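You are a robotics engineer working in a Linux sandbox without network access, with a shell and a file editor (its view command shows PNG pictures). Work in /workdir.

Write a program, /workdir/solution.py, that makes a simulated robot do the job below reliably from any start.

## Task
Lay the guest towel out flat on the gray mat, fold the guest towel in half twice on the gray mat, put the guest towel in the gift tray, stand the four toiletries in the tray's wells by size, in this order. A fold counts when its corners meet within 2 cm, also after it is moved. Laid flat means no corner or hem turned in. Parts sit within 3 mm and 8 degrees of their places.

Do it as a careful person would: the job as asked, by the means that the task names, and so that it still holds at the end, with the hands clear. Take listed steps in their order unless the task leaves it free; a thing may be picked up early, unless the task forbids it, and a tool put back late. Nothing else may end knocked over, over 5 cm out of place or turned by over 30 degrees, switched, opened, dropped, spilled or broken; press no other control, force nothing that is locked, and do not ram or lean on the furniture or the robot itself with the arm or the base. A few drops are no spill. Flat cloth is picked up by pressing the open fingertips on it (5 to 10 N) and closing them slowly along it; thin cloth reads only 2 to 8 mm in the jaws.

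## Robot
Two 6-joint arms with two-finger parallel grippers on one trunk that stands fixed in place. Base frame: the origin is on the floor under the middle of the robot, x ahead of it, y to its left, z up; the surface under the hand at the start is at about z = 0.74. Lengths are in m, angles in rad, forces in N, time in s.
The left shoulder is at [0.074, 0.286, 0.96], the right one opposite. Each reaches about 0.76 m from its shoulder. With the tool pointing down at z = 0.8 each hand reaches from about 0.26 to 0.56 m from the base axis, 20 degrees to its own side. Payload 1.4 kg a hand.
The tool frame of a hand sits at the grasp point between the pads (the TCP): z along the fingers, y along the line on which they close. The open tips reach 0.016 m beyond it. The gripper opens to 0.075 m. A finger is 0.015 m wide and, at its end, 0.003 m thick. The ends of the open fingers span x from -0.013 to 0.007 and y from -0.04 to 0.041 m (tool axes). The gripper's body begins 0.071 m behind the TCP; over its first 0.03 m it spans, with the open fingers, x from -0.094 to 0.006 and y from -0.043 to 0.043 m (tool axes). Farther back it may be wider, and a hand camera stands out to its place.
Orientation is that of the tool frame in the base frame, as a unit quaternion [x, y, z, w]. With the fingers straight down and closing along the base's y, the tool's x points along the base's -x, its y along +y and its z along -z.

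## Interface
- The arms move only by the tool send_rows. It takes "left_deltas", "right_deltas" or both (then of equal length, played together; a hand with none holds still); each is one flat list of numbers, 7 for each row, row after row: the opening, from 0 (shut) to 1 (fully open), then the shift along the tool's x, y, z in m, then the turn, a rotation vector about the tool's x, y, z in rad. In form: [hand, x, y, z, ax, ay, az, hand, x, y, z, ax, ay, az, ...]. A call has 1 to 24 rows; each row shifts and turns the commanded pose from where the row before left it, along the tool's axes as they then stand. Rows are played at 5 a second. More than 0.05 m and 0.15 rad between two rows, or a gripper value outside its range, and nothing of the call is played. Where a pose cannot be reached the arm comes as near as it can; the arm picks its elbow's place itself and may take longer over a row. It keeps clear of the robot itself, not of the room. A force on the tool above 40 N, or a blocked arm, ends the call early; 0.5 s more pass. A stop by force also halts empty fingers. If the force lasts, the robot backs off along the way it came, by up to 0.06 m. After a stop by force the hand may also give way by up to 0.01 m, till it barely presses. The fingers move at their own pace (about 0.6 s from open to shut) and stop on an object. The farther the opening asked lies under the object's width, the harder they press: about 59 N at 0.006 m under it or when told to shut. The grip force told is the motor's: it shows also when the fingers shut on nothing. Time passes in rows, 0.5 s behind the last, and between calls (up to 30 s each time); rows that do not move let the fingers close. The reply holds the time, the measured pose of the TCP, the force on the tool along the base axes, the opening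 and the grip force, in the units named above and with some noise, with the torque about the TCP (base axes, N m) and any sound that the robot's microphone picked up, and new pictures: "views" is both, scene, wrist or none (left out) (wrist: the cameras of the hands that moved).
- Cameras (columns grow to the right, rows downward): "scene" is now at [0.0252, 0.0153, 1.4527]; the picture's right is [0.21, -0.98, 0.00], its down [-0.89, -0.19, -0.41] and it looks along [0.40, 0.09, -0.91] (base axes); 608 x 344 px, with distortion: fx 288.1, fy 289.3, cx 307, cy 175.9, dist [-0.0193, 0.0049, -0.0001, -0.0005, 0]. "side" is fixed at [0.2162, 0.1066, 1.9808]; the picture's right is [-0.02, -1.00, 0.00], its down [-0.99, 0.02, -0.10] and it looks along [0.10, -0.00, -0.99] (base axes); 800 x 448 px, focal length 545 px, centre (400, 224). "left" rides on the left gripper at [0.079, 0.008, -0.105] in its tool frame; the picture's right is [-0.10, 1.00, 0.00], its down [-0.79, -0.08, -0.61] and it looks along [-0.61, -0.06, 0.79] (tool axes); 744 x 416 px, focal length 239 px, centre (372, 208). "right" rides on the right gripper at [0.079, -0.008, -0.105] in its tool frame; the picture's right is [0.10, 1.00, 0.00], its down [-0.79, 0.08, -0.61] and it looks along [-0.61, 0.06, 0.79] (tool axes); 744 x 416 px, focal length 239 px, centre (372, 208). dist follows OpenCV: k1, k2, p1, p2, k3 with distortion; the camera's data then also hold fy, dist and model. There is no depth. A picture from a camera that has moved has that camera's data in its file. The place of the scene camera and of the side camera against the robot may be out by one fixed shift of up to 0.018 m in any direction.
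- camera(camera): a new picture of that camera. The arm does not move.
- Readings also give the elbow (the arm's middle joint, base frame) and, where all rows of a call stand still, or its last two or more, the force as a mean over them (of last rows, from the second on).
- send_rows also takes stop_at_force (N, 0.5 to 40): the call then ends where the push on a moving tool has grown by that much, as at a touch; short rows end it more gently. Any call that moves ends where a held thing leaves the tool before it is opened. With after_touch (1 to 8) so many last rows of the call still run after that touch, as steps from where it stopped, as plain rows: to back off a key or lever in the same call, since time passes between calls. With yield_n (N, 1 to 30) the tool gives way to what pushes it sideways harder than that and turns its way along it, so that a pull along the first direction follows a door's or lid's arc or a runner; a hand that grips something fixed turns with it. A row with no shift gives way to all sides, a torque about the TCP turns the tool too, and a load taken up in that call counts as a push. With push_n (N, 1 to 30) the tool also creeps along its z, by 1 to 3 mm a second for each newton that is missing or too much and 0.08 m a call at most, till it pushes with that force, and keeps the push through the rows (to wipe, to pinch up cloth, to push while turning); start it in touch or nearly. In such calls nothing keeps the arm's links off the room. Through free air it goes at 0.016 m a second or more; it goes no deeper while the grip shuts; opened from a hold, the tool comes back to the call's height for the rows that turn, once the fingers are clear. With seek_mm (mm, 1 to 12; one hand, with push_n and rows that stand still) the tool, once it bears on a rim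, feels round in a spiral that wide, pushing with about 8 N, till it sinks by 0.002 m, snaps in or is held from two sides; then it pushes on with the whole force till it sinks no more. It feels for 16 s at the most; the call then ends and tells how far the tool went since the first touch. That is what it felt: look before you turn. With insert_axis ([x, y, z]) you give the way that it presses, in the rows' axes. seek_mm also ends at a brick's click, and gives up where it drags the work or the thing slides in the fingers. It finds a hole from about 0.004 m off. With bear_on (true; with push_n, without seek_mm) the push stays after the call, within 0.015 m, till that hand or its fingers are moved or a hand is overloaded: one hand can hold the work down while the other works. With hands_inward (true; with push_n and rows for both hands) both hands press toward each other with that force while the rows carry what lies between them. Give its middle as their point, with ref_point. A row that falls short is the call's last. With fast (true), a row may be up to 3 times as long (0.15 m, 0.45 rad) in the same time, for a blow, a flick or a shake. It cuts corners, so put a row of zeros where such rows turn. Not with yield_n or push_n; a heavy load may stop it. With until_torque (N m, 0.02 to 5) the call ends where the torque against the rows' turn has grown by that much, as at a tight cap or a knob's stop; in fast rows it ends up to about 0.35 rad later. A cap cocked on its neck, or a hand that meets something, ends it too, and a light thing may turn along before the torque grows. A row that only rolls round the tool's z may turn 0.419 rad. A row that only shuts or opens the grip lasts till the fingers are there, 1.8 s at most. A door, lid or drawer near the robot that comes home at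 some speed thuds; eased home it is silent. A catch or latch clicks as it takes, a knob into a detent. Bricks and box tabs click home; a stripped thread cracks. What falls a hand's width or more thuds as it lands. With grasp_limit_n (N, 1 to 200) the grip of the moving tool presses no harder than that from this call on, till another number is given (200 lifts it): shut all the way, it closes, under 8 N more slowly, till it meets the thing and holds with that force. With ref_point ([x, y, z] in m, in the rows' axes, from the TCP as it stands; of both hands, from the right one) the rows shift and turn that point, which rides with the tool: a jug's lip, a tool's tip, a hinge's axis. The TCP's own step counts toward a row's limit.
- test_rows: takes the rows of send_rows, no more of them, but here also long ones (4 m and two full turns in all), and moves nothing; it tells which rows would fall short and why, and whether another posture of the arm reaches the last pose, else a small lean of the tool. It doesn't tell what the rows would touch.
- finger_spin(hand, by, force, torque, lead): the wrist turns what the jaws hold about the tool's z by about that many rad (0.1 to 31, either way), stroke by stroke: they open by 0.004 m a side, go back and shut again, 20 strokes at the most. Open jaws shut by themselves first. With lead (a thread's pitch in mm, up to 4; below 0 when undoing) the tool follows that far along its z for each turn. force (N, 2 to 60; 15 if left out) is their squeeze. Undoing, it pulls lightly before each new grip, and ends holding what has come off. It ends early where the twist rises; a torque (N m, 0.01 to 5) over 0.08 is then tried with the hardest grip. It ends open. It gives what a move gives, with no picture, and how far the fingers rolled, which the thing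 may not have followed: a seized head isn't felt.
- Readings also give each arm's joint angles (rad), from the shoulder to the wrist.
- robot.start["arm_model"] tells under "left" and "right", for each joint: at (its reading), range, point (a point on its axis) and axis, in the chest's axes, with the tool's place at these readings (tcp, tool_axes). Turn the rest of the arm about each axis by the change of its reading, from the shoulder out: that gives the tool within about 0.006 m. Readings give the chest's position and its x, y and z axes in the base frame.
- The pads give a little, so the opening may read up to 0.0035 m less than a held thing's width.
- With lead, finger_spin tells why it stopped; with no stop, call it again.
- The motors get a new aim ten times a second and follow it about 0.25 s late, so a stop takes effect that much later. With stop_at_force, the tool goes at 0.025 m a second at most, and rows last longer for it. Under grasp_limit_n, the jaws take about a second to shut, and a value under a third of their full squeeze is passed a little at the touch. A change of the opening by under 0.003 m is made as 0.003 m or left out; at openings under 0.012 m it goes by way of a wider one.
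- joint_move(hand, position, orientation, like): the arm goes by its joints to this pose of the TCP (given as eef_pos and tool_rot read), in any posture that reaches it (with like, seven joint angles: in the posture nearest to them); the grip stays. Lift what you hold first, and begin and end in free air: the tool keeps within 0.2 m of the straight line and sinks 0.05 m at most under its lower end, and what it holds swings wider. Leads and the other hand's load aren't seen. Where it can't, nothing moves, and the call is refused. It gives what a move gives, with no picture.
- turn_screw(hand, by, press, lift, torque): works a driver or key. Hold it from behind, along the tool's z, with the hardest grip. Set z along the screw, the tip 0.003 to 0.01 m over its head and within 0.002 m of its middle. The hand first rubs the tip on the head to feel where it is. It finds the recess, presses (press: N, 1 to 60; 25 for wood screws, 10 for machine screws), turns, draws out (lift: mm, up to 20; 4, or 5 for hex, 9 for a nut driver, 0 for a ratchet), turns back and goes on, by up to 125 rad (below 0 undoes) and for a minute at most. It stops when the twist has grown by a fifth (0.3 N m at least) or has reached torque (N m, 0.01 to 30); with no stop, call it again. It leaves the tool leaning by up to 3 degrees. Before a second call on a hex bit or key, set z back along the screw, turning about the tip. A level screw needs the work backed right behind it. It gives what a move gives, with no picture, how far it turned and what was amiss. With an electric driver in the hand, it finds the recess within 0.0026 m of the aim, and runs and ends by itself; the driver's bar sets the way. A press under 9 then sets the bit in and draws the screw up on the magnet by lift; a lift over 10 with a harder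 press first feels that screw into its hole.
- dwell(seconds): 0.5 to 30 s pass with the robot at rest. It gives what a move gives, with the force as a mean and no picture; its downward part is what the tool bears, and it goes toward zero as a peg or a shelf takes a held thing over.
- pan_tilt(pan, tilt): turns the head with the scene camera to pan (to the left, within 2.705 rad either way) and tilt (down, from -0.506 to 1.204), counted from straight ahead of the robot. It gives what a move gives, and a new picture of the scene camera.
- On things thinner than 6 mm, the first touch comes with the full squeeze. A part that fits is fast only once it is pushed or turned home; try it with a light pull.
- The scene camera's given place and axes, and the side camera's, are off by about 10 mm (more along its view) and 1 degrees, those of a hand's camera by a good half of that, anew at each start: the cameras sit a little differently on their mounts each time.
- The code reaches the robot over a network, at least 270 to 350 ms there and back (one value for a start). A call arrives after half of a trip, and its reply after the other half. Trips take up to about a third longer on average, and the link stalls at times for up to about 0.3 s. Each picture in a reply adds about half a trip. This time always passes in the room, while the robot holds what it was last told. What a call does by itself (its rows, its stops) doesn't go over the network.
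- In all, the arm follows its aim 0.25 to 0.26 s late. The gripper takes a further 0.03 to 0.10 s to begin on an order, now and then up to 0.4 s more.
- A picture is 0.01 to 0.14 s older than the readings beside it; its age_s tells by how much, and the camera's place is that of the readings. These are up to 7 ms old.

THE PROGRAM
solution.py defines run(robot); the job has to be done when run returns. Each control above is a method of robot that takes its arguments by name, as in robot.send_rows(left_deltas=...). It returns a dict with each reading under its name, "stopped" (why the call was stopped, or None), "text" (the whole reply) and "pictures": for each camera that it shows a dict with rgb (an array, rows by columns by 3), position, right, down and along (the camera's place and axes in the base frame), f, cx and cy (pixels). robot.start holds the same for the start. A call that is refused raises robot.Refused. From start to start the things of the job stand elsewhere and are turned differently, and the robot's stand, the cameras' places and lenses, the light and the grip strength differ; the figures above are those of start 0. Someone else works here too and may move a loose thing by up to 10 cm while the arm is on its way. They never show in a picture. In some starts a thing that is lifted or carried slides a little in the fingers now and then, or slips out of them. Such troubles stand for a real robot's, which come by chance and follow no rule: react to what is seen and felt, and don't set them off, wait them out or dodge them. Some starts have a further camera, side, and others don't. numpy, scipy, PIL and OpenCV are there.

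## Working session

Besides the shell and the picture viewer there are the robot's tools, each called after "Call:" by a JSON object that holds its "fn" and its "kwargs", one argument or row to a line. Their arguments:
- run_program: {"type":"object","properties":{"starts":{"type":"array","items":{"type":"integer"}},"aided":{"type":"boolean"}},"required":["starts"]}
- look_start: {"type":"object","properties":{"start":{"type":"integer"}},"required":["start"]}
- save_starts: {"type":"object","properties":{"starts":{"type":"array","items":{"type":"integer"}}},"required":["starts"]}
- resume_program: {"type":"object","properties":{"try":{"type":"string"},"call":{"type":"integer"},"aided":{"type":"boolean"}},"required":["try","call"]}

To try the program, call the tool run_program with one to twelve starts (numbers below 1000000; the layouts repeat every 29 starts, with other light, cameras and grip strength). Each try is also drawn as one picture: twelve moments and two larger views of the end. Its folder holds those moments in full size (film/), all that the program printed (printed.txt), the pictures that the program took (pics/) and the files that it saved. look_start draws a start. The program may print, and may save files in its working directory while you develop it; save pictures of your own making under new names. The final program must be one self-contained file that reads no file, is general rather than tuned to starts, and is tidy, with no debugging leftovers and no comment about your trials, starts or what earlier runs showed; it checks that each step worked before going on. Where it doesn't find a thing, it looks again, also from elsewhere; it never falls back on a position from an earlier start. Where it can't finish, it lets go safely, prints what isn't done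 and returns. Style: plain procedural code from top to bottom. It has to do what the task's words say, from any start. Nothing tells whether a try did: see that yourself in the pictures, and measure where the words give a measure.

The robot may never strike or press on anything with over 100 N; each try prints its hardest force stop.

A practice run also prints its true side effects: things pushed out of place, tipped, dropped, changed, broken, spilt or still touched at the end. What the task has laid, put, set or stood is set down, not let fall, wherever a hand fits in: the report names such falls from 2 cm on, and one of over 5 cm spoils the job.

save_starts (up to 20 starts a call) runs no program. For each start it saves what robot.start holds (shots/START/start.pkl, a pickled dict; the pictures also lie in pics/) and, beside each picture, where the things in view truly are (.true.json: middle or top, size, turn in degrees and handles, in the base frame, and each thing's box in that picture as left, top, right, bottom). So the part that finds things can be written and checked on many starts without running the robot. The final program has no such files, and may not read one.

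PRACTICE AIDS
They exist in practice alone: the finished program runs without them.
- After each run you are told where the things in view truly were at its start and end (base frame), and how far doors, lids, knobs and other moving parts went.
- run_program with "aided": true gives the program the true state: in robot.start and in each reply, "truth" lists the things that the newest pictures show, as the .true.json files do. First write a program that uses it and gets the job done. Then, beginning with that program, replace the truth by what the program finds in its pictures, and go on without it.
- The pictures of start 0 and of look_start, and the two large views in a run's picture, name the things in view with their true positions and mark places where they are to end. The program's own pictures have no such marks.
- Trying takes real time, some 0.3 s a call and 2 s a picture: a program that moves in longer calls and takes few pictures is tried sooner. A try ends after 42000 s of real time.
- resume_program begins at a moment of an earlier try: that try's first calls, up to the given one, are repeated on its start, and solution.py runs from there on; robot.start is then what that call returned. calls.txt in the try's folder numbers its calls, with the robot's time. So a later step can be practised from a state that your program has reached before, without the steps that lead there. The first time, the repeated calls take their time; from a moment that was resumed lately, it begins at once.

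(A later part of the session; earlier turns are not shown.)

```bash
cd /workdir && cat src/a_base.py src/b_move.py src/c_see.py
```

```text
import re

import numpy as np
import cv2
from scipy import ndimage
from scipy.spatial import cKDTree
from scipy.spatial.transform import Rotation

HANDS = ("left", "right")
SIDE = {"left": 1.0, "right": -1.0}
UP = np.array([0.0, 0.0, 1.0])
JAW = 0.075
TIP = 0.016
TABLE = 0.74

state = {}


def unit(v):
    v = np.asarray(v, float)
    return v / np.maximum(np.linalg.norm(v, axis=-1, keepdims=True), 1e-12)


def length(v):
    return np.linalg.norm(v, axis=-1)


def turn(vector):
    return cv2.Rodrigues(np.asarray(vector, float))[0]


def turn_vector(matrix):
    return Rotation.from_matrix(matrix).as_rotvec()


def wrap(angle, period=2 * np.pi):
    return (angle + period / 2) % period - period / 2


def heading(v):
    return float(np.arctan2(v[1], v[0]))


def ray(angle):
    return np.stack([np.cos(angle), np.sin(angle)], -1)


def left_of(v):
    return np.asarray(v)[..., 1::-1] * [-1, 1]


def at(xy, z):
    xy = np.asarray(xy, float)[..., :2]
    return np.concatenate([xy, np.zeros_like(xy[..., :1]) + np.asarray(z)[..., None]], -1)


# ---------------------------------------------------------------- the arms

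LOW = np.array([-2.58, -1.535, 0.035, -1.535, 0.035, -2.059])
HIGH = np.array([3.02, 2.059, 3.054, 1.535, 3.106, 2.059])
UPPER_ARM, FOREARM, CROOK = 0.264, np.hypot(0.245, 0.06), np.arctan2(0.06, 0.245)
WRIST = np.array([-0.044, 0.0, -0.1664])


def arm_base(hand):
    return np.array([0.06, 0.3 * SIDE[hand]])


def bearing(hand, p):
    return heading(np.asarray(p)[:2] - arm_base(hand))


def tool_axes(yaw, tilt=0.0, toward=0.0):
    """Fingers down, turned by yaw, then leaned so that they point toward a heading."""
    lean = turn(np.array([np.sin(toward), -np.cos(toward), 0.0]) * tilt)
    return lean @ turn(UP * yaw) @ np.diag([-1.0, 1.0, -1.0])


def joint_angles(hand, p, R):
    """Joint angles for tool poses (any leading shape), and the arm's spare length."""
    wrist = p + R @ WRIST
    d = wrist[..., :2] - arm_base(hand)
    azimuth = np.arctan2(d[..., 1], d[..., 0])
    out = at(ray(azimuth), 0.0)
    across = at(left_of(out), 0.0)
    z = R[..., 2]
    pitch = np.arctan2((z * out).sum(-1), z[..., 2]) % (2 * np.pi)
    hinge = out * np.cos(pitch)[..., None] - UP * np.sin(pitch)[..., None]
    swing = np.arcsin(np.clip((z * across).sum(-1), -1, 1))
    roll = np.arctan2(-(hinge * R[..., 1]).sum(-1), (hinge * R[..., 0]).sum(-1))
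    r = length(d) - 0.02 - 0.074 * np.sin(pitch)
    h = wrist[..., 2] - 0.96 - 0.074 * np.cos(pitch)
    span = np.hypot(r, h)
    bend = np.arccos(np.clip((span ** 2 - UPPER_ARM ** 2 - FOREARM ** 2) / (2 * UPPER_ARM * FOREARM), -1, 1))
    shoulder = np.arctan2(r, h) - np.arctan2(FOREARM * np.sin(bend), UPPER_ARM + FOREARM * np.cos(bend))
    elbow = bend + CROOK
    s = SIDE[hand]
    q = np.stack([-s * azimuth, shoulder, elbow, pitch - shoulder - elbow, np.pi / 2 + s * swing, -s * roll], -1)
    return q, UPPER_ARM + FOREARM - span


def reach_margin(hand, p, R):
    """How far inside its limits the arm is at these poses, in rad; below zero is out of reach."""
    q, spare = joint_angles(hand, p, R)
    return np.minimum(np.minimum(q - LOW, HIGH - q).min(-1), spare * 10)


def joint_lines(hand, p, R):
    """Each joint's axis, a point on it, and the lever at which the hand's weight bends it."""
    q = joint_angles(hand, p, R)[0]
    out = at(ray(-SIDE[hand] * q[0]), 0.0)
    across = at(left_of(out), 0.0)
    pitches = np.array([np.pi / 2, q[1], q[1] + q[2] - CROOK, q[1:4].sum(), q[1:4].sum() + np.pi / 2])
    links = np.outer(np.sin(pitches), out) + np.outer(np.cos(pitches), UP)
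    points = at(arm_base(hand), 0.96) + np.cumsum(links * [[0.02], [UPPER_ARM], [FOREARM], [0.074], [0]], 0)
    points = np.vstack([at(arm_base(hand), 0.96), points])
    levers = (points[5] + 0.05 * R[:, 2] - points) @ out * [0, 1, 1, 1, 0, 0]
    return [UP, across, across, across, links[4], R[:, 2]], points, levers


def true_pose(hand, p, R, error=None, lines=None):
    """Where the tool really is at a reading; error holds six joint offsets, a sag and a shift."""
    error = state["error"][hand] if error is None else error
    axes, points, levers = lines or joint_lines(hand, p, R)
    for k in range(5, -1, -1):
        bent = turn(axes[k] * (error[k] + error[6] * levers[k]))
        p, R = points[k] + bent @ (p - points[k]), bent @ R
    return p + error[7:10], R


def reading_for(hand, p, R):
    """The reading at which the tool really is at this pose."""
    read_p, read_R = p, R
    for _ in range(4):
        got_p, got_R = true_pose(hand, read_p, read_R)
        read_p, read_R = read_p + p - got_p, turn(turn_vector(R @ got_R.T)) @ read_R
    return read_p, read_R


# ---------------------------------------------------------------- moving

def reading(hand, reply=None):
    reply = reply or state["reply"]
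    return np.array(reply[hand + "_eef_pos"]), Rotation.from_quat(reply[hand + "_tool_rot"]).as_matrix()


def measured(hand):
    return true_pose(hand, *reading(hand))


def fingertip(hand):
    p, R = measured(hand)
    return p + R[:, 2] * TIP


def grip_width(hand):
    return state["reply"][hand + "_grip_width"]


def begin(robot):
    state.clear()
    state.update(robot=robot, reply=robot.start, head=np.zeros(6), cast={}, solids={})
    state["error"] = {h: np.zeros(13) for h in HANDS}
    state["mount"] = {h: np.zeros(3) for h in HANDS}
    state["sent"] = {h: reading(h) for h in HANDS}
    state["aim"] = {h: reading(h) for h in HANDS}
    state["jaw"] = {h: min(grip_width(h), JAW) for h in HANDS}


def step(p=None, R=None, jaw=None, rows=1):
    """One leg of a path; what is left out stays as it was."""
    return p, R, jaw, rows


def move(paths, speed=0.045, views=None, **options):
    """Play paths of equally many legs, one for each hand that moves; speed is in m a row.

    Returns whether they were played to their end."""
    fast = speed > 0.045
    spin = 0.33 if fast else 0.125
    poses = {h: [(*state["aim"][h], state["jaw"][h])] for h in paths}
    for legs in zip(*paths.values()):
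        ends, count = {}, 1
        for hand, (p, R, jaw, rows) in zip(paths, legs):
            p0, R0, jaw0 = poses[hand][-1]
            shift = np.zeros(3) if p is None else np.asarray(p, float) - p0
            twist = np.zeros(3) if R is None else turn_vector(R0.T @ R)
            ends[hand] = shift, twist, 0.0 if jaw is None else jaw - jaw0
            count = max(count, rows, int(np.ceil(max(length(shift) / speed, length(twist) / spin) - 1e-6)))
        for hand, (shift, twist, widen) in ends.items():
            p0, R0, jaw0 = poses[hand][-1]
            poses[hand] += [(p0 + shift * t, R0 @ turn(twist * t), jaw0 + widen * t)
                            for t in np.arange(1, count + 1) / count]
    total = len(next(iter(poses.values()))) - 1
    for first in range(0, total, 24):
        last = min(first + 24, total)
        call, sent = dict(options), {}
        for hand, track in poses.items():
            rows, sent[hand] = [], [state["sent"][hand]]
            for before, (p, R, jaw) in zip(track[first:last], track[first + 1:last + 1]):
                p0, R0 = sent[hand][-1]
                still = length(p - before[0]) < 1e-9 and np.abs(R - before[1]).max() < 1e-9
                p1, R1 = (p0, R0) if still else reading_for(hand, p, R)
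                shift, twist = R0.T @ (p1 - p0), turn_vector(R0.T @ R1) * (not still)
                scale = 1 / max(1, length(shift) / (0.149 if fast else 0.0495), length(twist) / (0.44 if fast else 0.148))
                rows += [np.clip(jaw / JAW, 0, 1), *shift * scale, *twist * scale]
                sent[hand].append((p0 + R0 @ shift * scale, R0 @ turn(twist * scale)))
            call[hand + "_deltas"] = [float(v) for v in rows]
        if fast:
            call["fast"] = True
        if views and last == total:
            call["views"] = views
        reply = state["reply"] = state["robot"].send_rows(**call)
        short = {h: int(row) for h, row in re.findall(r"(left|right) hand out of reach.*?row (\d+)", reply["text"])}
        played = min(short.values(), default=last - first)
        for hand, track in poses.items():
            state["sent"][hand] = sent[hand][played]
            state["aim"][hand], state["jaw"][hand] = track[first + played][:2], track[first + played][2]
            p, R = reading(hand)
            if reply["stopped"] or hand in short or "push_n" in options or length(p - sent[hand][played][0]) > 0.03:
                row = np.argmin([length(q - p) + 0.1 * length(turn_vector(R.T @ Q)) - 1e-6 * k
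                                 for k, (q, Q) in enumerate(sent[hand])])
                state["sent"][hand] = p, R if hand in short or reply["stopped"] else sent[hand][row][1]
                state["aim"][hand] = true_pose(hand, *state["sent"][hand])
                if reply["stopped"]:
                    state["jaw"][hand] = track[first + max(row, 1)][2]
        if reply["stopped"] or short:
            return False
    return True


def settle(goals, within=0.0015, tries=3, views=None):
    """Lead the soft arms onto their goals (position and axes) by aiming past them."""
    for attempt in range(tries):
        paths = {}
        for hand, (p, R) in goals.items():
            now_p, now_R = measured(hand)
            twist = turn_vector(R @ now_R.T)
            if length(p - now_p) > within or length(twist) > 0.02:
                aim_p, aim_R = state["aim"][hand]
                shift = (p - now_p) * min(1.0, 0.02 / max(length(p - now_p), 1e-9))
                twist *= min(0.7, 0.06 / max(length(twist), 1e-9))
                paths[hand] = [step(aim_p + shift, turn(twist) @ aim_R)]
        if not paths:
            break
        move(paths)
    if views:
        move({hand: [step()] for hand in goals}, views=views)


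# ---------------------------------------------------------------- cameras

LIGHT, WARM, TRAY = range(3)
FINGER = np.array([[0.007, 0, 0.016], [-0.007, 0, 0.016], [0.007, 0.003, 0.016], [-0.007, 0.003, 0.016],
                   [0.003, 0.009, -0.007], [0.014, 0, -0.066], [0.01, 0.024, -0.066],
                   [-0.06, 0, -0.058], [-0.05, 0.024, -0.066]])
NEAR_TIP = np.array([0.007, 0.0, 0.015])


def picture(name, reply=None):
    """A picture with its camera's data, as the robot tells them."""
    reply = reply or state["reply"]
    shown = reply["pictures"][name]
    view = dict(name=name, rgb=shown["rgb"], dist=shown.get("dist"),
                f=np.array([shown["f"], shown.get("fy", shown["f"])]), c=np.array([shown["cx"], shown["cy"]]) - 0.5)
    p, R = np.array(shown["position"], float), np.column_stack([shown["right"], shown["down"], shown["along"]])
    if name in HANDS:
        tool_p, tool_R = view["reading"] = reading(name, reply)
        view.update(lines=joint_lines(name, tool_p, tool_R), jaw=reply[name + "_grip_width"])
        p, R = tool_R.T @ (p - tool_p), tool_R.T @ R
    view["told"] = p, R
    return placed(view)


def placed(view, error=None):
    """The picture with its camera put where it really is."""
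    name, (p, R) = view["name"], view["told"]
    if name not in HANDS:
        error = state["head"] if error is None else error
        return {**view, "p": p + error[3:], "R": turn(error[:3]) @ R}
    error = state["error"][name] if error is None else error
    tool_p, tool_R = true_pose(name, *view["reading"], error, view["lines"])
    askew = turn(error[10:])
    p = NEAR_TIP + askew @ (p + state["mount"][name] - NEAR_TIP)
    return {**view, "p": tool_p + tool_R @ p, "R": tool_R @ askew @ R, "tool": (tool_p, tool_R)}


def nudged(view, change):
    """The picture with its camera, and its hand, turned about the camera and shifted."""
    askew = turn(change[:3])
    moved = {**view, "p": view["p"] + change[3:], "R": askew @ view["R"]}
    if "tool" in view:
        moved["tool"] = moved["p"] + askew @ (view["tool"][0] - view["p"]), askew @ view["tool"][1]
    return moved


def look(name):
    """A new picture, with its colours worked out."""
    state["reply"] = {**state["reply"], **state["robot"].camera(camera=name)}
    return seen(name)


def seen(name, reply=None):
    return with_colours(picture(name, reply))


def distort(view, xy):
    if view["dist"] is None:
        return xy
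    k1, k2, p1, p2, k3 = view["dist"]
    x, y = xy[..., 0], xy[..., 1]
    r = np.minimum(x * x + y * y, 4.0)
    gain = 1 + r * (k1 + r * (k2 + r * k3))
    return np.stack([x * gain + 2 * p1 * x * y + p2 * (r + 2 * x * x),
                     y * gain + 2 * p2 * x * y + p1 * (r + 2 * y * y)], -1)


def project(view, points):
    local = (np.asarray(points) - view["p"]) @ view["R"]
    return distort(view, local[..., :2] / np.maximum(local[..., 2:], 1e-3)) * view["f"] + view["c"]


def rays(view, pixels):
    shown = (np.asarray(pixels, float) - view["c"]) / view["f"]
    xy = shown
    for _ in range(4):
        xy = xy + shown - distort(view, xy)
    return np.concatenate([xy, np.ones_like(xy[..., :1])], -1) @ view["R"].T


def on_level(view, pixels, z):
    d = rays(view, pixels)
    return view["p"] + d * (z - view["p"][2]) / np.minimum(d[..., 2:], -1e-3)


def sample(image, pixels, outside=0.0):
    """The image's values at these pixels (any leading shape)."""
    return ndimage.map_coordinates(image, [pixels[..., 1], pixels[..., 0]], output=np.float32, order=1, cval=outside)


def covered(view, points):
    """The pixels that the hull of these points covers."""
    mask = np.zeros(view["rgb"].shape[:2], np.uint8)
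    pixels = np.round(np.clip(project(view, points), -5000, 5000)).astype(np.int32)
    cv2.fillConvexPoly(mask, cv2.convexHull(pixels.reshape(-1, 2)), 1)
    return mask > 0


def grown(mask, pixels):
    disc = cv2.getStructuringElement(cv2.MORPH_ELLIPSE, (2 * abs(pixels) + 1,) * 2)
    return (cv2.dilate if pixels > 0 else cv2.erode)(mask.astype(np.uint8), disc) > 0


def finger_points(jaw, side):
    return (FINGER + [0, jaw / 2, 0]) * [1, side, 1]


def ramp(value, low, high):
    return np.clip((value - low) / (high - low), 0, 1)


def with_colours(view):
    """Add lightness, red and yellow tint (zero on the mat), and what the camera's own hand hides."""
    level = np.log(cv2.GaussianBlur(view["rgb"].astype(np.float32), (0, 0), 0.7) + 6)
    light, red, yellow = level.mean(2), level[..., 0] - level[..., 1], level[..., 1] - level[..., 2]
    gray = (np.hypot(red, yellow) < 0.17) & (light >= np.median(light))
    guess = (np.median(red[gray]), np.median(yellow[gray])) if gray.any() else (0.0, 0.0)
    cast = state["cast"].get(view["name"], guess)
    red, yellow = red - cast[0], yellow - cast[1]
    hidden = np.zeros(light.shape, bool)
    if view["name"] in HANDS:
        p, R = view["tool"]
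        body = np.array([[0.006, y, z] for y in (-0.05, 0.05) for z in (-0.058, -0.11)])
        for part in (finger_points(view["jaw"], 1), finger_points(view["jaw"], -1), body):
            hidden |= covered(view, p + part @ R.T)
        hidden = grown(hidden, 4)
    brown = ramp(red, 0.06, 0.16) * ramp(1.1 * red - yellow, -0.02, 0.06) * ramp(yellow, -0.02, 0.04)
    maps = [light, 1.5 * np.clip(yellow, 0, 0.6), cv2.GaussianBlur(brown, (0, 0), 0.7)]
    return {**view, "light": light, "red": red, "yellow": yellow, "cast": cast, "hidden": hidden, "maps": maps}


def fingertip_pixels(rgb):
    value = cv2.GaussianBlur(rgb.astype(np.float32), (0, 0), 0.7).max(2)
    tips = []
    for x0, x1 in ((255, 365), (380, 490)):
        part = value[130:260, x0:x1]
        dark, light = np.percentile(part, [8, 80])
        labels, _ = ndimage.label(part < dark + min(0.45 * (light - dark), 35))
        foot = labels[-1][labels[-1] > 0]
        if not len(foot):
            return None
        ys, xs = np.nonzero(labels == np.bincount(foot).argmax())
        if ys.min() < 4:
            return None
        x = xs[ys <= ys.min() + 2].mean()
        line = ys.min() + np.linspace(-4, 4, 81)
        column = ndimage.map_coordinates(part, [line, np.full(81, x)], order=1)
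        tips.append((x + x0, line[np.argmax(column < (column[0] + column[-1]) / 2)] + 130))
    return np.array(tips)


def mount_error(view):
    """How far a hand camera sits off its told place, as the open fingertips show it, or None."""
    pixels = fingertip_pixels(view["rgb"])
    if pixels is None:
        return None
    p, R = view["told"]
    d = rays({**view, "R": R}, pixels)
    span = np.array([0.0, view["jaw"] + 0.0032, 0.0])
    depth = np.linalg.lstsq(np.column_stack([-d[0], d[1]]), span, rcond=None)[0]
    error = NEAR_TIP - p - depth @ d / 2
    return error if length(depth[1] * d[1] - depth[0] * d[0] - span) < 0.002 and length(error) < 0.035 else None


# ---------------------------------------------------------------- fitting outlines

def edge(points, tangents, falling, channel, shown=True):
    """Points of an outline; the picture's channel falls across it toward `falling`."""
    rows = np.zeros((len(points), 11))
    rows[:, :3], rows[:, 3:6], rows[:, 6:9], rows[:, 9], rows[:, 10] = points, tangents, falling, channel, shown
    return rows


def straight_edge(a, b, falling, channel, shown=True, count=24):
    return edge(a + np.outer(np.linspace(0.03, 0.97, count), b - a), unit(b - a), falling, channel, shown)


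def find_edges(view, rows, window):
    """Look across an outline for the picture's edges: pixels, normals, offsets, trust and whether in view."""
    pixels = project(view, rows[:, :3])
    normals = unit(left_of(project(view, rows[:, :3] + 1e-3 * rows[:, 3:6]) - pixels))
    normals *= np.sign(((project(view, rows[:, :3] + 1e-3 * rows[:, 6:9]) - pixels) * normals).sum(1))[:, None]
    along = np.arange(-window - 3, window + 3.1, 0.5)
    track = pixels[:, None] + normals[:, None] * along[:, None]
    blocked = sample(view["hidden"], track, 1.0) > 0
    profile = np.zeros(blocked.shape, np.float32)
    for channel in np.unique(rows[:, 9]).astype(int):
        profile[rows[:, 9] == channel] = sample(view["maps"][channel], track[rows[:, 9] == channel])
    blur = 1.5 + window / 8
    fall = -2.5 * blur * ndimage.gaussian_filter1d(profile, blur, axis=1, order=1)
    fall[ndimage.maximum_filter1d(blocked, int(5 * blur), axis=1)] = 0
    score = np.minimum(fall, 0.5 + 0.1 * fall) * np.exp(-0.7 * (along / window) ** 2)
    score[(fall < np.roll(fall, 1, 1)) | (fall < np.roll(fall, -1, 1))] = -1
    best = np.argmax(score[:, 4:-4], 1) + 4
    before, peak, after = (fall[np.arange(len(rows)), best + k] for k in (-1, 0, 1))
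    offsets = along[best] + np.clip(0.25 * (before - after) / np.minimum(before - 2 * peak + after, -1e-6), -1, 1)
    in_view = rows[:, 10] * ~blocked[:, len(along) // 2] * ((rows[:, :3] - view["p"]) @ view["R"][:, 2] > 0.03)
    return pixels, normals, offsets, ramp(peak, 0.08, 0.3) * in_view, in_view


def fit_outlines(sights, x, spread, windows, centre=None):
    """Fit parameters to pictures. A sight is (outline, indices it depends on); outline(x) gives (view, edge rows).

    Returns the parameters, and for each sight how many points are in view and how many lie on an edge."""
    x = np.array(x, float)
    centre = x.copy() if centre is None else centre
    for window in windows:
        slopes, offsets, trust, counts = [], [], [], []
        for outline, used in sights:
            view, rows = outline(x)
            pixels, normals, offset, weight, in_view = find_edges(view, rows, window)
            slope = np.zeros((len(rows), len(x)))
            for k in used:
                near_view, near_rows = outline(x + 1e-5 * (np.arange(len(x)) == k))
                slope[:, k] = ((project(near_view, near_rows[:, :3]) - pixels) * normals).sum(1) / 1e-5
            slopes.append(slope * (weight > 0)[:, None])
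            offsets.append(offset)
            trust.append(weight)
            counts.append((in_view.sum(), (weight * (np.abs(offset) < 1.5)).sum()))
        J, offset, weight = np.vstack(slopes), np.concatenate(offsets), np.concatenate(trust)
        prior = np.diag((max(window / 2, 1.5) / np.asarray(spread)) ** 2)
        change = np.zeros(len(x))
        for scale in (1.0, 0.6, 0.4, 0.3):
            w = weight / (1 + ((offset - J @ change) / (scale * window)) ** 2) ** 2
            change = np.linalg.solve(J.T @ (J * w[:, None]) + prior, J.T @ (w * offset) - prior @ (x - centre))
        x += change
    return x, np.array(counts)
```

```bash
cd /workdir && cat src/f_hand.py src/g_towel.py
```

```text
# ---------------------------------------------------------------- room for the hands

PLATE_EDGE, PLATE_TOP, PLATE_HALF = 0.16, 0.875, 0.45
SAFE, ROLL = 0.875, 1.95
EASES = np.stack(np.meshgrid([0, 0.12, -0.12, 0.25, -0.25, 0.45, -0.45, 0.7, -0.7], np.arange(-18, 19) * 0.08,
                             np.arange(-18, 19) * 0.08), -1).reshape(-1, 3)


def grip_axes(angles):
    """Tool axes from yaw, cant (the fingers lean along their closing line) and tilt (they lean toward the yaw)."""
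    return Rotation.from_euler("ZXY", np.asarray(angles, float) * [1, 1, -1] + [0, 0, np.pi]).as_matrix()


def grip_angles(R):
    yaw, cant, rest = Rotation.from_matrix(R).as_euler("ZXY")
    return np.array([yaw, cant, wrap(np.pi - rest)])


def box_points(low, high, count):
    grid = np.stack(np.meshgrid(*[np.linspace(a, b, n) for a, b, n in zip(low, high, count)], indexing="ij"), -1)
    return grid[((grid == low) | (grid == high)).any(-1)]


def hand_points(hand, jaw):
    """Points on the fingers, the gripper's body, the camera and the wrist, in the tool frame."""
    along = np.linspace(0.15, 1, 6)[:, None, None]
    base = box_points([-0.06, 0, -0.06], [0.013, 0.024, -0.06], (4, 2, 1))
    tip = np.column_stack([np.interp(base[:, 0], [-0.06, 0.013], [-0.007, 0.007]), base[:, 1] / 8, np.full(len(base), TIP)])
    finger = (tip + along * (base - tip)).reshape(-1, 3) + [0, jaw / 2, 0]
    camera = box_points([-0.012] * 3, [0.012] * 3, (2, 2, 2)) @ turn([0, 0.66, 0])
    camera = np.vstack([camera, np.outer([0.3, 0.6], [-0.09, 0, 0.02])]) + [0.088, 0.009 * SIDE[hand], -0.116]
    ring = at(ray(np.arange(8) * np.pi / 4) * 0.04, 0.0) + WRIST * [1, 1, 0]
    return np.vstack([finger, finger * [1, -1, 1], box_points([-0.1, -0.058, -0.105], [0.012, 0.058, -0.062], (5, 5, 2)),
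                      camera, ring - UP * 0.13, ring - UP * 0.17, ring - UP * 0.21])


def clearance(points, without=()):
    """How far points are from the table, the robot's plate and all that stands on the table."""
    x, z = points[..., 0], points[..., 2]
    gap = np.minimum(z - MAT_TOP, np.maximum(x - PLATE_EDGE, np.maximum(z - PLATE_TOP, np.abs(points[..., 1]) - PLATE_HALF)))
    for name, (pose, half, rounding, top) in state["solids"].items():
        low = z < top + 0.02
        if name not in without and low.any():
            beside = box_distance(in_frame(points[low], pose), half) - rounding
            gap[low] = np.minimum(gap[low], np.maximum(beside, z[low] - top))
    return gap


def shortfall(hand, tips, axes, jaw=0.0, without=()):
    """By how much fingertip poses miss the arm's reach or the room that the hand needs; zero where they don't."""
    places = tips - axes[..., 2] * TIP
    lack = np.maximum(1 - reach_margin(hand, places, axes) / 0.09, 0)
    tried = np.argsort(lack, kind="stable")[:np.clip((lack == 0).sum(), 12, 300)]
    points = hand_points(hand, jaw)
    room = clearance(places[tried, None] + points @ axes[tried].transpose(0, 2, 1), without)
    lack += 20
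    lack[tried] += np.maximum(np.minimum(0.007, (TIP - points[:, 2]) * 0.1) - room, 0).max(-1) / 0.005 - 20
    return np.where(lack < 1e-9, 0.0, lack)


def cheapest(options, cost, lack_of):
    """The cheapest option that lacks nothing, and its cost; failing that, the nearest one, at a cost above 10."""
    best = None, np.inf
    for part in filter(len, np.split(np.argsort(cost), [1, 40, 300, 1200, 4000])):
        lack = lack_of(options[part])
        price = np.where(lack > 0, 10 + lack + 0.1 * cost[part], cost[part])
        if price.min() < best[1]:
            best = options[part[price.argmin()]], price.min()
        if best[1] < 10:
            break
    return best


def eased(hand, tip, wish, jaw=0.0, without=()):
    """The angles nearest to the wished ones that reach and room allow at a fingertip place, and their cost."""
    yaw = bearing(hand, tip) + np.clip(wrap(wish[0] - bearing(hand, tip)), -ROLL, ROLL)
    options = np.array([yaw, wish[1], wish[2]]) + EASES
    cost = length(EASES * [1.2, 0.45, 1]) + 5 * (np.abs(options[:, 1]) > 1.45)
    return cheapest(options, cost, lambda angles: shortfall(hand, tip, grip_axes(angles), jaw, without))


def tip_step(tip, R, jaw=None, rows=1):
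    return step(np.asarray(tip) - R[:, 2] * TIP, R, jaw, rows)


def air_step(hand, tip, wish, jaw=None, rows=1):
    angles = eased(hand, tip, wish, state["jaw"][hand] if jaw is None else jaw)[0]
    return tip_step(tip, grip_axes(angles), jaw, rows)


def aimed_tip(hand):
    p, R = state["aim"][hand]
    return p + R[:, 2] * TIP


def unwound(hand, tip, angles):
    """The angles with the yaw as the wrist has to turn to it."""
    return np.array([bearing(hand, tip) + wrap(angles[0] - bearing(hand, tip)), angles[1], angles[2]])


def aimed_angles(hand):
    return unwound(hand, aimed_tip(hand), grip_angles(state["aim"][hand][1]))


def way(hand, tip, wish, jaw=None, height=SAFE, legs=4):
    """A path over everything on the table to a fingertip place."""
    start, first, last = aimed_tip(hand), aimed_angles(hand), unwound(hand, tip, wish)
    near = length(tip[:2] - start[:2]) < 0.04 and abs(last[0] - first[0]) < 0.3
    over0, over1 = (at(p, max(p[2], 0 if near else height)) for p in (start, tip))
    path = [air_step(hand, over0 + (over1 - over0) * t, first + (last - first) * t, jaw if t == 1 else None)
            for t in np.linspace(0, 1, legs + 1)]
    return path + [air_step(hand, tip, wish, jaw)]


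def travel(goals, jaw=None, views=None, speed=0.09):
    """Take hands to their goals (fingertip place and wished angles) by way of a safe height."""
    return move({h: way(h, np.asarray(tip, float), wish, jaw) + [step()] for h, (tip, wish) in goals.items()}, speed, views)


def park(hands, views=None):
    away = [h for h in hands if length(state["aim"][h][0] - PARK[h][0]) > 0.03]
    return not away or travel({h: (PARK[h][0] - UP * TIP, grip_angles(PARK[h][1])) for h in away}, JAW, views)

# ---------------------------------------------------------------- seeing the towel

LONG, SHORT, CLOTH_TOP = 0.376, 0.258, 0.745


def cloth(view):
    glare = (view["rgb"][..., 2] > 245) * (view["yellow"] < -0.04)
    return ramp(np.maximum(-view["yellow"], 2.6 * view["red"] * glare), 0.12, 0.22) * (view["red"] > -0.05) * ~view["hidden"]


def outline(view, centre, size, cell, z=CLOTH_TOP):
    """The rim of the largest patch of cloth around a place, anticlockwise, and which of its points are really seen."""
    grid = plan_grid(cell, centre - size, centre + size)
    pixels = project(view, at(grid, z))
    mask = grown(grown(sample(cloth(view), pixels) > 0.5, 1), -1)
    rims = cv2.findContours(mask.astype(np.uint8), cv2.RETR_EXTERNAL, cv2.CHAIN_APPROX_NONE)[0]
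    rim = max(rims, key=cv2.contourArea)[:, 0, ::-1] if rims else []
    if len(rim) * cell < 0.08:
        return None, None
    blind = sample(view["hidden"], pixels, 1.0) > 0
    blind[[0, -1]] = blind[:, [0, -1]] = True
    points, shown = grid[rim[:, 0], rim[:, 1]], ~grown(blind, 3)[rim[:, 0], rim[:, 1]]
    run = np.append(0, np.cumsum(length(np.roll(points, -1, 0) - points)))
    even = np.searchsorted(run, np.arange(0, run[-1], 0.002)) % len(points)
    points, shown = points[even], shown[even]
    return (points, shown) if area(points) > 0 else (points[::-1], shown[::-1])


def area(rim):
    return 0.5 * (left_of(rim) * np.roll(rim, -1, 0)).sum()


def tips(rim, shown):
    """The rim's pointed places: where, their angle, and which way the rim runs on from them and back."""
    span = min(16, len(rim) // 5)
    ahead, behind = unit(np.roll(rim, -span, 0) - rim), unit(np.roll(rim, span, 0) - rim)
    angle = np.arctan2((left_of(ahead) * behind).sum(1), (ahead * behind).sum(1)) % (2 * np.pi)
    sharpest = (angle == ndimage.minimum_filter1d(angle, span, mode="wrap")) & (angle < 2.3) & shown
    found = []
    for k in np.nonzero(sharpest)[0]:
        around = np.roll(rim, span + 2 - k, 0)[:2 * span + 5]
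        on, back = unit(around[-3:].mean(0) - around[span + 5:span + 8].mean(0)), unit(around[:3].mean(0) - around[span - 3:span].mean(0))
        nose = around[span - 3:span + 8]
        found.append(dict(at=nose[np.argmin(nose @ (on + back))], angle=angle[k], index=k, on=on, back=back))
    return found


def towel_outline(z=CLOTH_TOP):
    return outline(look("scene"), state["mat"][:2], 0.6, 0.002, z)


def drift(view, rim, spot, size, z=CLOTH_TOP):
    """How far a hand camera sees the cloth around a spot shifted from this rim; None where they don't match."""
    near, shown = outline(view, spot, size + 0.03, 0.0015, z)
    near = [] if near is None else near[shown & (length(near - spot) < size)]
    if len(near) < 15:
        return None
    tree, shift = cKDTree(np.vstack([rim, (rim + np.roll(rim, 1, 0)) / 2])), np.zeros(2)
    for cell, blur in ((0.003, 0.005), (0.0005, 0.003)):
        shifts = shift + plan_grid(cell, [-6 * cell] * 2, [6.5 * cell] * 2).reshape(-1, 2)
        match = np.exp(-0.5 * (tree.query(near - shifts[:, None])[0] / blur) ** 2).mean(1)
        shift = shifts[np.argmax(match - (length(shifts) / 0.05) ** 2)]
    return shift if match.max() > 0.35 else None


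def bow(rim, a, b):
    """How far the rim strays from the straight line between two of its points."""
    first, last = (np.argmin(length(rim - p)) for p in (a, b))
    between = np.roll(rim, -first, 0)[:(last - first) % len(rim) + 1]
    return np.abs((between - a) @ left_of(unit(b - a))).max()


def corners_of(rim):
    """Where the sides of a four-sided rim meet: near left, near right, far right, far left."""
    angle = wrap(np.radians(cv2.minAreaRect(rim.astype(np.float32))[2]), np.pi / 2)
    corners = []
    for k in np.argmax(rim @ ray(angle + np.pi * np.array([0.75, 1.25, 1.75, 0.25])).T, 0):
        around = np.roll(rim, -k, 0)
        sides = [cv2.fitLine(part.astype(np.float32), cv2.DIST_L2, 0, 1e-4, 1e-4)[:, 0] for part in (around[7:35], around[-34:-6])]
        normals = np.array([left_of(side[:2]) for side in sides])
        square = abs(np.linalg.det(normals)) > 0.7
        corners.append(np.linalg.solve(normals, [n @ side[2:] for n, side in zip(normals, sides)]) if square else rim[k])
    return np.array(corners, float)


def unevenness(rim, shown, size):
    """How far the rim is from a rectangle of this size (ahead, sideways); 1 is the limit."""
    corners = corners_of(rim)
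    after = np.roll(corners, -1, 0)
    sides = length(after - corners) - np.tile(size[::-1] - 0.007, 2)
    diagonals = length(corners[:2] - corners[2:]) - length(size - 0.007)
    cut = cKDTree(rim).query(corners)[0]
    bows = [bow(rim, a, b) for a, b in zip(corners, after)]
    return np.array([np.abs(sides).max() / 0.015, np.abs(diagonals).max() / 0.018, cut.max() / 0.0088, max(bows) / 0.016, 2.0 * (~shown).any()])


def near_hem(rim, found):
    """The two corners of a clean long hem that faces the robot, left one first, or None."""
    pairs = []
    for a in found:
        for b in found:
            hem = b["at"] - a["at"]
            if LONG - 0.04 < length(hem) < LONG + 0.02 and unit(hem)[1] < -0.7:
                blunt = max(abs(a["angle"] - 1.57), abs(b["angle"] - 1.57))
                pairs.append((abs(length(hem) - LONG) / 0.04 + bow(rim, a["at"], b["at"]) / 0.04 + blunt / 0.8, a, b))
    score, a, b = min(pairs, key=lambda pair: pair[0], default=(np.inf, None, None))
    return (a, b) if score < 1.7 else None


def corner_near(view, guess, ahead, outward):
    """Where a hand camera sees the corner that points ahead and outward, near a guess; None if it doesn't."""
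    rim, shown = outline(view, guess, 0.09, 0.0015)
    if rim is None or not shown.any():
        return None
    a, b = ((rim[shown] - guess) @ np.column_stack([ahead, outward])).T
    tip = np.argmax(a + 0.6 * b)
    hem = a[(np.abs(b - b[tip] + 0.025) < 0.017) & (np.abs(a - a[tip]) < 0.012)]
    side = b[(np.abs(a - a[tip] + 0.017) < 0.01) & (np.abs(b - b[tip]) < 0.01)]
    return guess + ahead * np.median(hem) + outward * np.median(side) if min(len(hem), len(side)) > 3 else None
```

```bash
cd /workdir && cat src/h_cloth.py
```

```text
# ---------------------------------------------------------------- gripping cloth

DEPTH, INSET, LAYER = 0.026, 0.02, 0.00275
TURNS = np.stack(np.meshgrid(np.linspace(-1, 1, 9), np.arange(-18, 19) * 0.05, [0, 0.2, 0.4, 0.6, 0.8, 1.0]), -1).reshape(-1, 3)


def clamp(edge_at, inward, side, depth=DEPTH, layers=1, floor=MAT_TOP, play=0.3, give=0.0):
    """A grip on an edge: one fingertip pins the cloth, on this side of the yaw, and the other scoops the edge up."""
    rise = LAYER * layers
    return dict(spot=edge_at + inward * depth, inward=inward, side=side, depth=depth, layers=layers, rise=rise, floor=floor,
                yaw=heading(inward) - side * np.pi / 2, tilt=0.0, play=play, give=give, jaw=depth + 0.01 + 0.8 * rise)


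def clamp_pose(grip, jaw, yaw, tilt, lean):
    """The fingertips' middle and the hand's angles when a grip has closed to this opening."""
    cant = np.arcsin(grip["rise"] / max(jaw, 0.01 + 1.1 * grip["rise"]))
    cant = np.where(lean > 0, np.minimum(cant, 0.4 - lean), cant)
    place = grip["spot"] - grip["side"] * left_of(ray(yaw)) * jaw * np.cos(cant)[..., None] / 2
    height = grip["floor"] + grip["rise"] - jaw * np.sin(cant) / 2 + 0.007 * np.abs(np.sin(tilt))
    return at(place, height), np.stack([yaw, grip["side"] * cant, tilt], -1)


def clamp_step(grip, jaw, shift, rows=1):
    tip, angles = clamp_pose(grip, max(jaw, 0.004 + grip["rise"]), *grip["turn"])
    return tip_step(tip + shift, grip_axes(angles), jaw, rows)


def fit_turn(hand, grip):
    """Choose the yaw, tilt and lean that reach and room allow for a grip; returns their cost."""
    def lack_of(turns):
        lack = 0.0
        for jaw in (grip["jaw"], 0.004 + grip["rise"]):
            tip, angles = clamp_pose(grip, jaw, *turns.T)
            axes = grip_axes(angles)
            pressed = tip - axes[..., 2] * TIP - UP * 0.006
            lack = lack + shortfall(hand, tip, axes, jaw) + np.maximum(0.5 - reach_margin(hand, pressed, axes) / 0.09, 0)
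        return lack
    changes = TURNS[TURNS[:, 2] <= grip["give"]] * [grip["play"], 1, 1] - [0, grip["tilt"], 0]
    options = changes + [grip["yaw"], grip["tilt"], 0]
    grip["turn"], cost = cheapest(options, length(changes * [2, 1, 0.4]), lack_of)
    return cost


def holding(hand):
    return state["jaw"][hand] == 0 and grip_width(hand) > 0.0012


def press(hand, force):
    """Let the fingertips sink till they bear on what is under them."""
    down = {"insert_axis": (-state["aim"][hand][1][2]).tolist()} if abs(aimed_angles(hand)[2]) > 0.15 else {}
    move({hand: [step(rows=8)]}, push_n=force, views=DEV_VIEWS, **down)


def take(hand, grip, rim):
    """Grip the cloth where it lies as the rim tells, with a second try; returns whether the hand holds it."""
    fit_turn(hand, grip)
    for _ in range(2):
        tip, angles = clamp_pose(grip, grip["jaw"], *grip["turn"])
        if not travel({hand: (tip + UP * 0.06, angles)}, JAW, "wrist"):
            return False
        shift = drift(seen(hand), rim, grip["spot"], 0.06 + 0.015 * grip["layers"], MAT_TOP + 0.004 * grip["layers"])
        log("drift", hand, shift, grip["turn"], grip["spot"])
        if shift is None:
            return False
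        over = clamp_step(grip, grip["jaw"], at(shift, 0.01 + 0.003 * grip["layers"]), 3)
        if not move({hand: [over]}):
            return False
        settle({hand: over[:2]}, 0.002, 2)
        press(hand, 1.5 + 1.5 * grip["layers"])
        log("down", hand, fingertip(hand) - tip - at(shift, 0.0), grip_angles(measured(hand)[1]))
        sunk = aimed_tip(hand) - tip - UP * 0.002
        move({hand: [clamp_step(grip, jaw, sunk) for jaw in np.arange(grip["jaw"], 0.0095 + grip["rise"], -0.004)]}, views=DEV_VIEWS if grip["layers"] > 1 else None)
        move({hand: [clamp_step(grip, 0.0, sunk + UP * 0.0003 * k) for k in range(4)]}, views=DEV_VIEWS)
        log("closed", hand, fingertip(hand) - clamp_pose(grip, 0.004 + grip["rise"], *grip["turn"])[0] - at(shift, 0.0), grip_width(hand))
        if holding(hand):
            grip["spot"] = grip["spot"] + shift
            return True
    return False


def carry(tracks, speed=0.035, views=None):
    """Lead gripping hands along their tracks (fingertip place and wished angles); returns whether they still hold."""
    moved = move({h: [air_step(h, tip, wish) for tip, wish in track] for h, track in tracks.items()}, speed, views)
    return moved and all(holding(h) for h in tracks)


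def hover(grip, back, height, cant):
    """A track's stop over a grip's place, so far toward the cloth's body, with the fingers leaning that way."""
    yaw, tilt, lean = grip["turn"]
    return at(grip["spot"] + grip["inward"] * back, grip["floor"] + height), (yaw, grip["side"] * (cant - lean), tilt)


def laying(grip, hang, drag):
    """The track that brushes hanging cloth down, so that it lies flat behind its edge when that has come to a grip's place."""
    stops = [(hang + drag + 0.01, hang + 0.04, 0.15), (hang + drag - 0.025, hang, 0.25),
             (hang + drag - 0.08, hang - 0.045, 0.3), (0.025, 0.028 + grip["rise"], 0.5)]
    return [hover(grip, *stop) for stop in stops]


def steady_tilt(hand, grip, track_of):
    """Give a grip the tilt that also serves the track that goes with it; returns what the two cost."""
    fit_turn(hand, grip)
    grip["tilt"] = grip["turn"][1]
    for tip, (yaw, cant, _) in track_of(grip):
        grip["tilt"] = eased(hand, tip, (yaw, cant, grip["tilt"]), 0.008)[0][2]
    cost = fit_turn(hand, grip)
    return cost + 0.5 * abs(grip["turn"][1]) + max(eased(hand, tip, wish, 0.008)[1] for tip, wish in track_of(grip))


def set_down(grips):
    """Pin the held edges at these places, let them unroll, and lift the hands off."""
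    over = {h: clamp_step(grip, 0.0, UP * 0.012, 2) for h, grip in grips.items()}
    move({h: [leg] for h, leg in over.items()})
    settle({h: leg[:2] for h, leg in over.items()}, 0.002, 2, DEV_VIEWS)
    tw("over")
    paths = {}
    for hand, grip in grips.items():
        log("set", hand, measured(hand)[0] - over[hand][0], grip["spot"], grip["turn"])
        off = state["aim"][hand][0] - over[hand][0] - UP * 0.002
        paths[hand] = [clamp_step(grip, 0.0, off, 3)]
        paths[hand] += [clamp_step(grip, jaw, off) for jaw in np.linspace(0.012, grip["jaw"], 7)]
        paths[hand] += [clamp_step(grip, grip["jaw"], off + UP * z, 2) for z in (0.0, 0.025, 0.07)]
    if DEV_VIEWS:
        move({h: path[:1] for h, path in paths.items()}, views=DEV_VIEWS); tw("pinned")
        move({h: path[1:9] for h, path in paths.items()}, views=DEV_VIEWS); tw("opened")
        for h in grips: log("pin", h, measured(h)[0] - clamp_step(grips[h], grips[h]["jaw"], np.zeros(3))[0])
        paths = {h: path[9:] for h, path in paths.items()}
    move(paths, views=DEV_VIEWS)


def let_go():
    """Lower whatever cloth the hands hold onto the mat, and open them."""
    for hand in HANDS:
        tip, angles = aimed_tip(hand), aimed_angles(hand)
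        if holding(hand) and tip[2] > 0.8:
            low = at(from_frame([0.08, SIDE[hand] * 0.13], state["place"]), 0.77)
            carry({hand: [(at(low, tip[2]), angles), (low, angles * [1, 0, 0])]})
    for hand in HANDS:
        if state["jaw"][hand] == 0:
            move({hand: [air_step(hand, aimed_tip(hand) + UP * z, aimed_angles(hand), 0.04, 3) for z in (0.0, 0.06)]})


# ---------------------------------------------------------------- laying the towel flat

def hem_clamp(place, hand, side):
    return clamp(from_frame([0.0, SIDE[hand] * (LONG / 2 - INSET)], place), ray(place[2]), side)


def work_place():
    """Where the flat towel lies best for both hands: the middle of its near hem, and the heading across it."""
    mat, options = state["mat"], []
    near = max(0.014 - MAT[0], 0.255 - mat[0])
    for v in np.arange(-0.15, MAT[1] - LONG / 2 - 0.02, 0.01):
        place = np.append(from_frame([near, v], mat), mat[2])
        rim = from_frame(box_points([0, -LONG / 2, 0], [SHORT, LONG / 2, 0], (9, 9, 1))[:, :2], place)
        room = min(box_distance(in_frame(rim, pose), half).min() - rounding for pose, half, rounding, _ in state["solids"].values())
        if room > 0.025 and len(options) < 8:
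            far = mirrored(hem_clamp(place, "right", -1), from_frame([SHORT / 2 + 0.012, INSET + 0.01 - LONG / 2], place), 1)
            cost = fit_turn("right", hem_clamp(place, "right", -1)) + fit_turn("right", far)
            cost += fit_turn("left", clamp(from_frame([0.09, -LONG / 2], place), left_of(ray(mat[2])), 1, 0.035, 2, play=0.15))
            options.append((cost - 8 * min(room, 0.045) + 2 * v, place))
    log("place", [(round(float(c), 2), round(float(p[1]), 3)) for c, p in options])
    return min(options, key=lambda option: option[0])[1] if options else None


def corner_clamp(tip, onward, side):
    """A grip on the hem that runs on from a tip, or on the one that runs back from it."""
    along = tip["on"] if onward else tip["back"]
    return clamp(tip["at"] + along * INSET, left_of(along) * (1 if onward else -1), side)


def first_corner(rim, shown):
    """A grip for the left hand on what looks most like a free corner."""
    options = []
    for tip in tips(rim, shown):
        for side in (1, -1):
            grip = corner_clamp(tip, True, side)
            looks = 0.8 * abs(tip["angle"] - 1.57) - 8 * length(tip["at"] - rim.mean(0)) + 3 * tip["at"][0]
            options.append((looks + 0.3 * fit_turn("left", grip) + 0.3 * (side < 0), grip))
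    cost, grip = min(options, key=lambda option: option[0], default=(np.inf, None))
    return grip if cost < 1.5 else None


def trail(middle, side, wish):
    """Hang the towel from the left hand, and trail it out along the near side of the work place."""
    place, start, first = state["place"], aimed_tip("left"), aimed_angles("left")
    top, end = from_frame([0.1, 0.06 - LONG / 2], place), from_frame([0.06, LONG / 2 + 0.05], place)
    wish, last = np.array(wish) + [place[2] + np.pi * (side < 0), 0, 0], np.array([place[2] - side * np.pi / 2, 0, 0])
    track = [(at(start, 0.79), first), (at((start[:2] + middle) / 2, 0.92), first * [1, 0, 0])]
    track += [(at(middle + (top - middle) * run, CLOTH_TOP + z), first * [1, 0, 0] + (wish - first * [1, 0, 0]) * run)
              for run, z in ((0.0, 0.36), (0.33, 0.45), (0.67, 0.45), (1, 0.45))]
    if not carry({"left": track}, 0.045):
        return False
    move({"left": [step(rows=2)]}, views=DEV_SCENE)
    tw("hung")
    track = [(at(top + (end - top) * run, CLOTH_TOP + z), wish + (last - wish) * turned)
             for run, z, turned in ((0.02, 0.34, 0), (0.25, 0.255, 0), (0.5, 0.16, 0.3), (0.8, 0.06, 0.8), (1, 0.025, 1))]
    return carry({"left": track}, 0.04)


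def second_corner(rim, shown):
    """A grip for the right hand on the corner that lies a long hem away from the left hand."""
    held, options = fingertip("left")[:2], []
    for tip in tips(rim, shown):
        toward = held - tip["at"]
        onward = tip["on"] @ toward > tip["back"] @ toward
        straight = unit(toward) @ (tip["on"] if onward else tip["back"])
        miss = abs(length(toward) - LONG + INSET + 0.01) / 0.03 + (1 - straight) / 0.2 + abs(tip["angle"] - 1.5) / 0.8
        grip = corner_clamp(tip, onward, 1 if onward else -1)
        true = length(state["T"][:, :2] - tip["at"])
        log("second", tip["at"], round(tip["angle"], 2), round(length(toward), 3), onward, round(straight, 2), round(miss, 2), "ABCD"[true.argmin()], round(true.min(), 3))
        if miss < 2.5 and true.min() < 0.013 and true.argmin() == 3 - length(state["T"][:, :2] - held).argmin():
            options.append((miss + 0.5 * onward + 0.5 * fit_turn("right", grip), grip))
    cost, grip = min(options, key=lambda option: option[0], default=(np.inf, None))
    return grip if cost < 5 else None


def spread():
    """With a long hem in both hands: hang the towel, and lay it down toward the robot."""
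    place, hang = state["place"], SHORT - DEPTH
    span = np.clip(length(fingertip("left") - fingertip("right")) + 0.006, LONG - 2 * INSET - 0.008, LONG - 2 * INSET + 0.008)
    grips = {h: clamp(from_frame([0.0, SIDE[h] * span / 2], place), ray(place[2]), -1 if aimed_angles(h)[0] > 0 else 1, play=0.6, give=0.6)
             for h in HANDS}
    for drag in (0.05, 0.035, 0.02, 0.005):
        costs = [steady_tilt(h, grip, lambda grip: laying(grip, hang, drag)) for h, grip in grips.items()]
        if max(costs) < 10:
            break
    log("spread", span, drag, costs, [g["turn"] for g in grips.values()])
    tracks, lifts = {h: laying(grip, hang, drag) for h, grip in grips.items()}, {}
    for hand, ((top, wish), *_) in tracks.items():
        start, angles = aimed_tip(hand), aimed_angles(hand)
        lifts[hand] = [(at(start[:2] + (top - start)[:2] * run, MAT_TOP + z), angles + (wish - angles) * turned)
                       for run, z, turned in ((0.02, 0.05, 0), (0.15, 0.16, 0.5), (0.4, 0.29, 1), (0.8, 0.3, 1))] + [(top, wish)]
    if not carry(lifts, 0.04):
        return False
    move({h: [step(rows=3)] for h in HANDS}, views=DEV_SCENE)
    tw("hung2")
    if not carry(tracks, 0.028):
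        return False
    set_down(grips)
    return True
```

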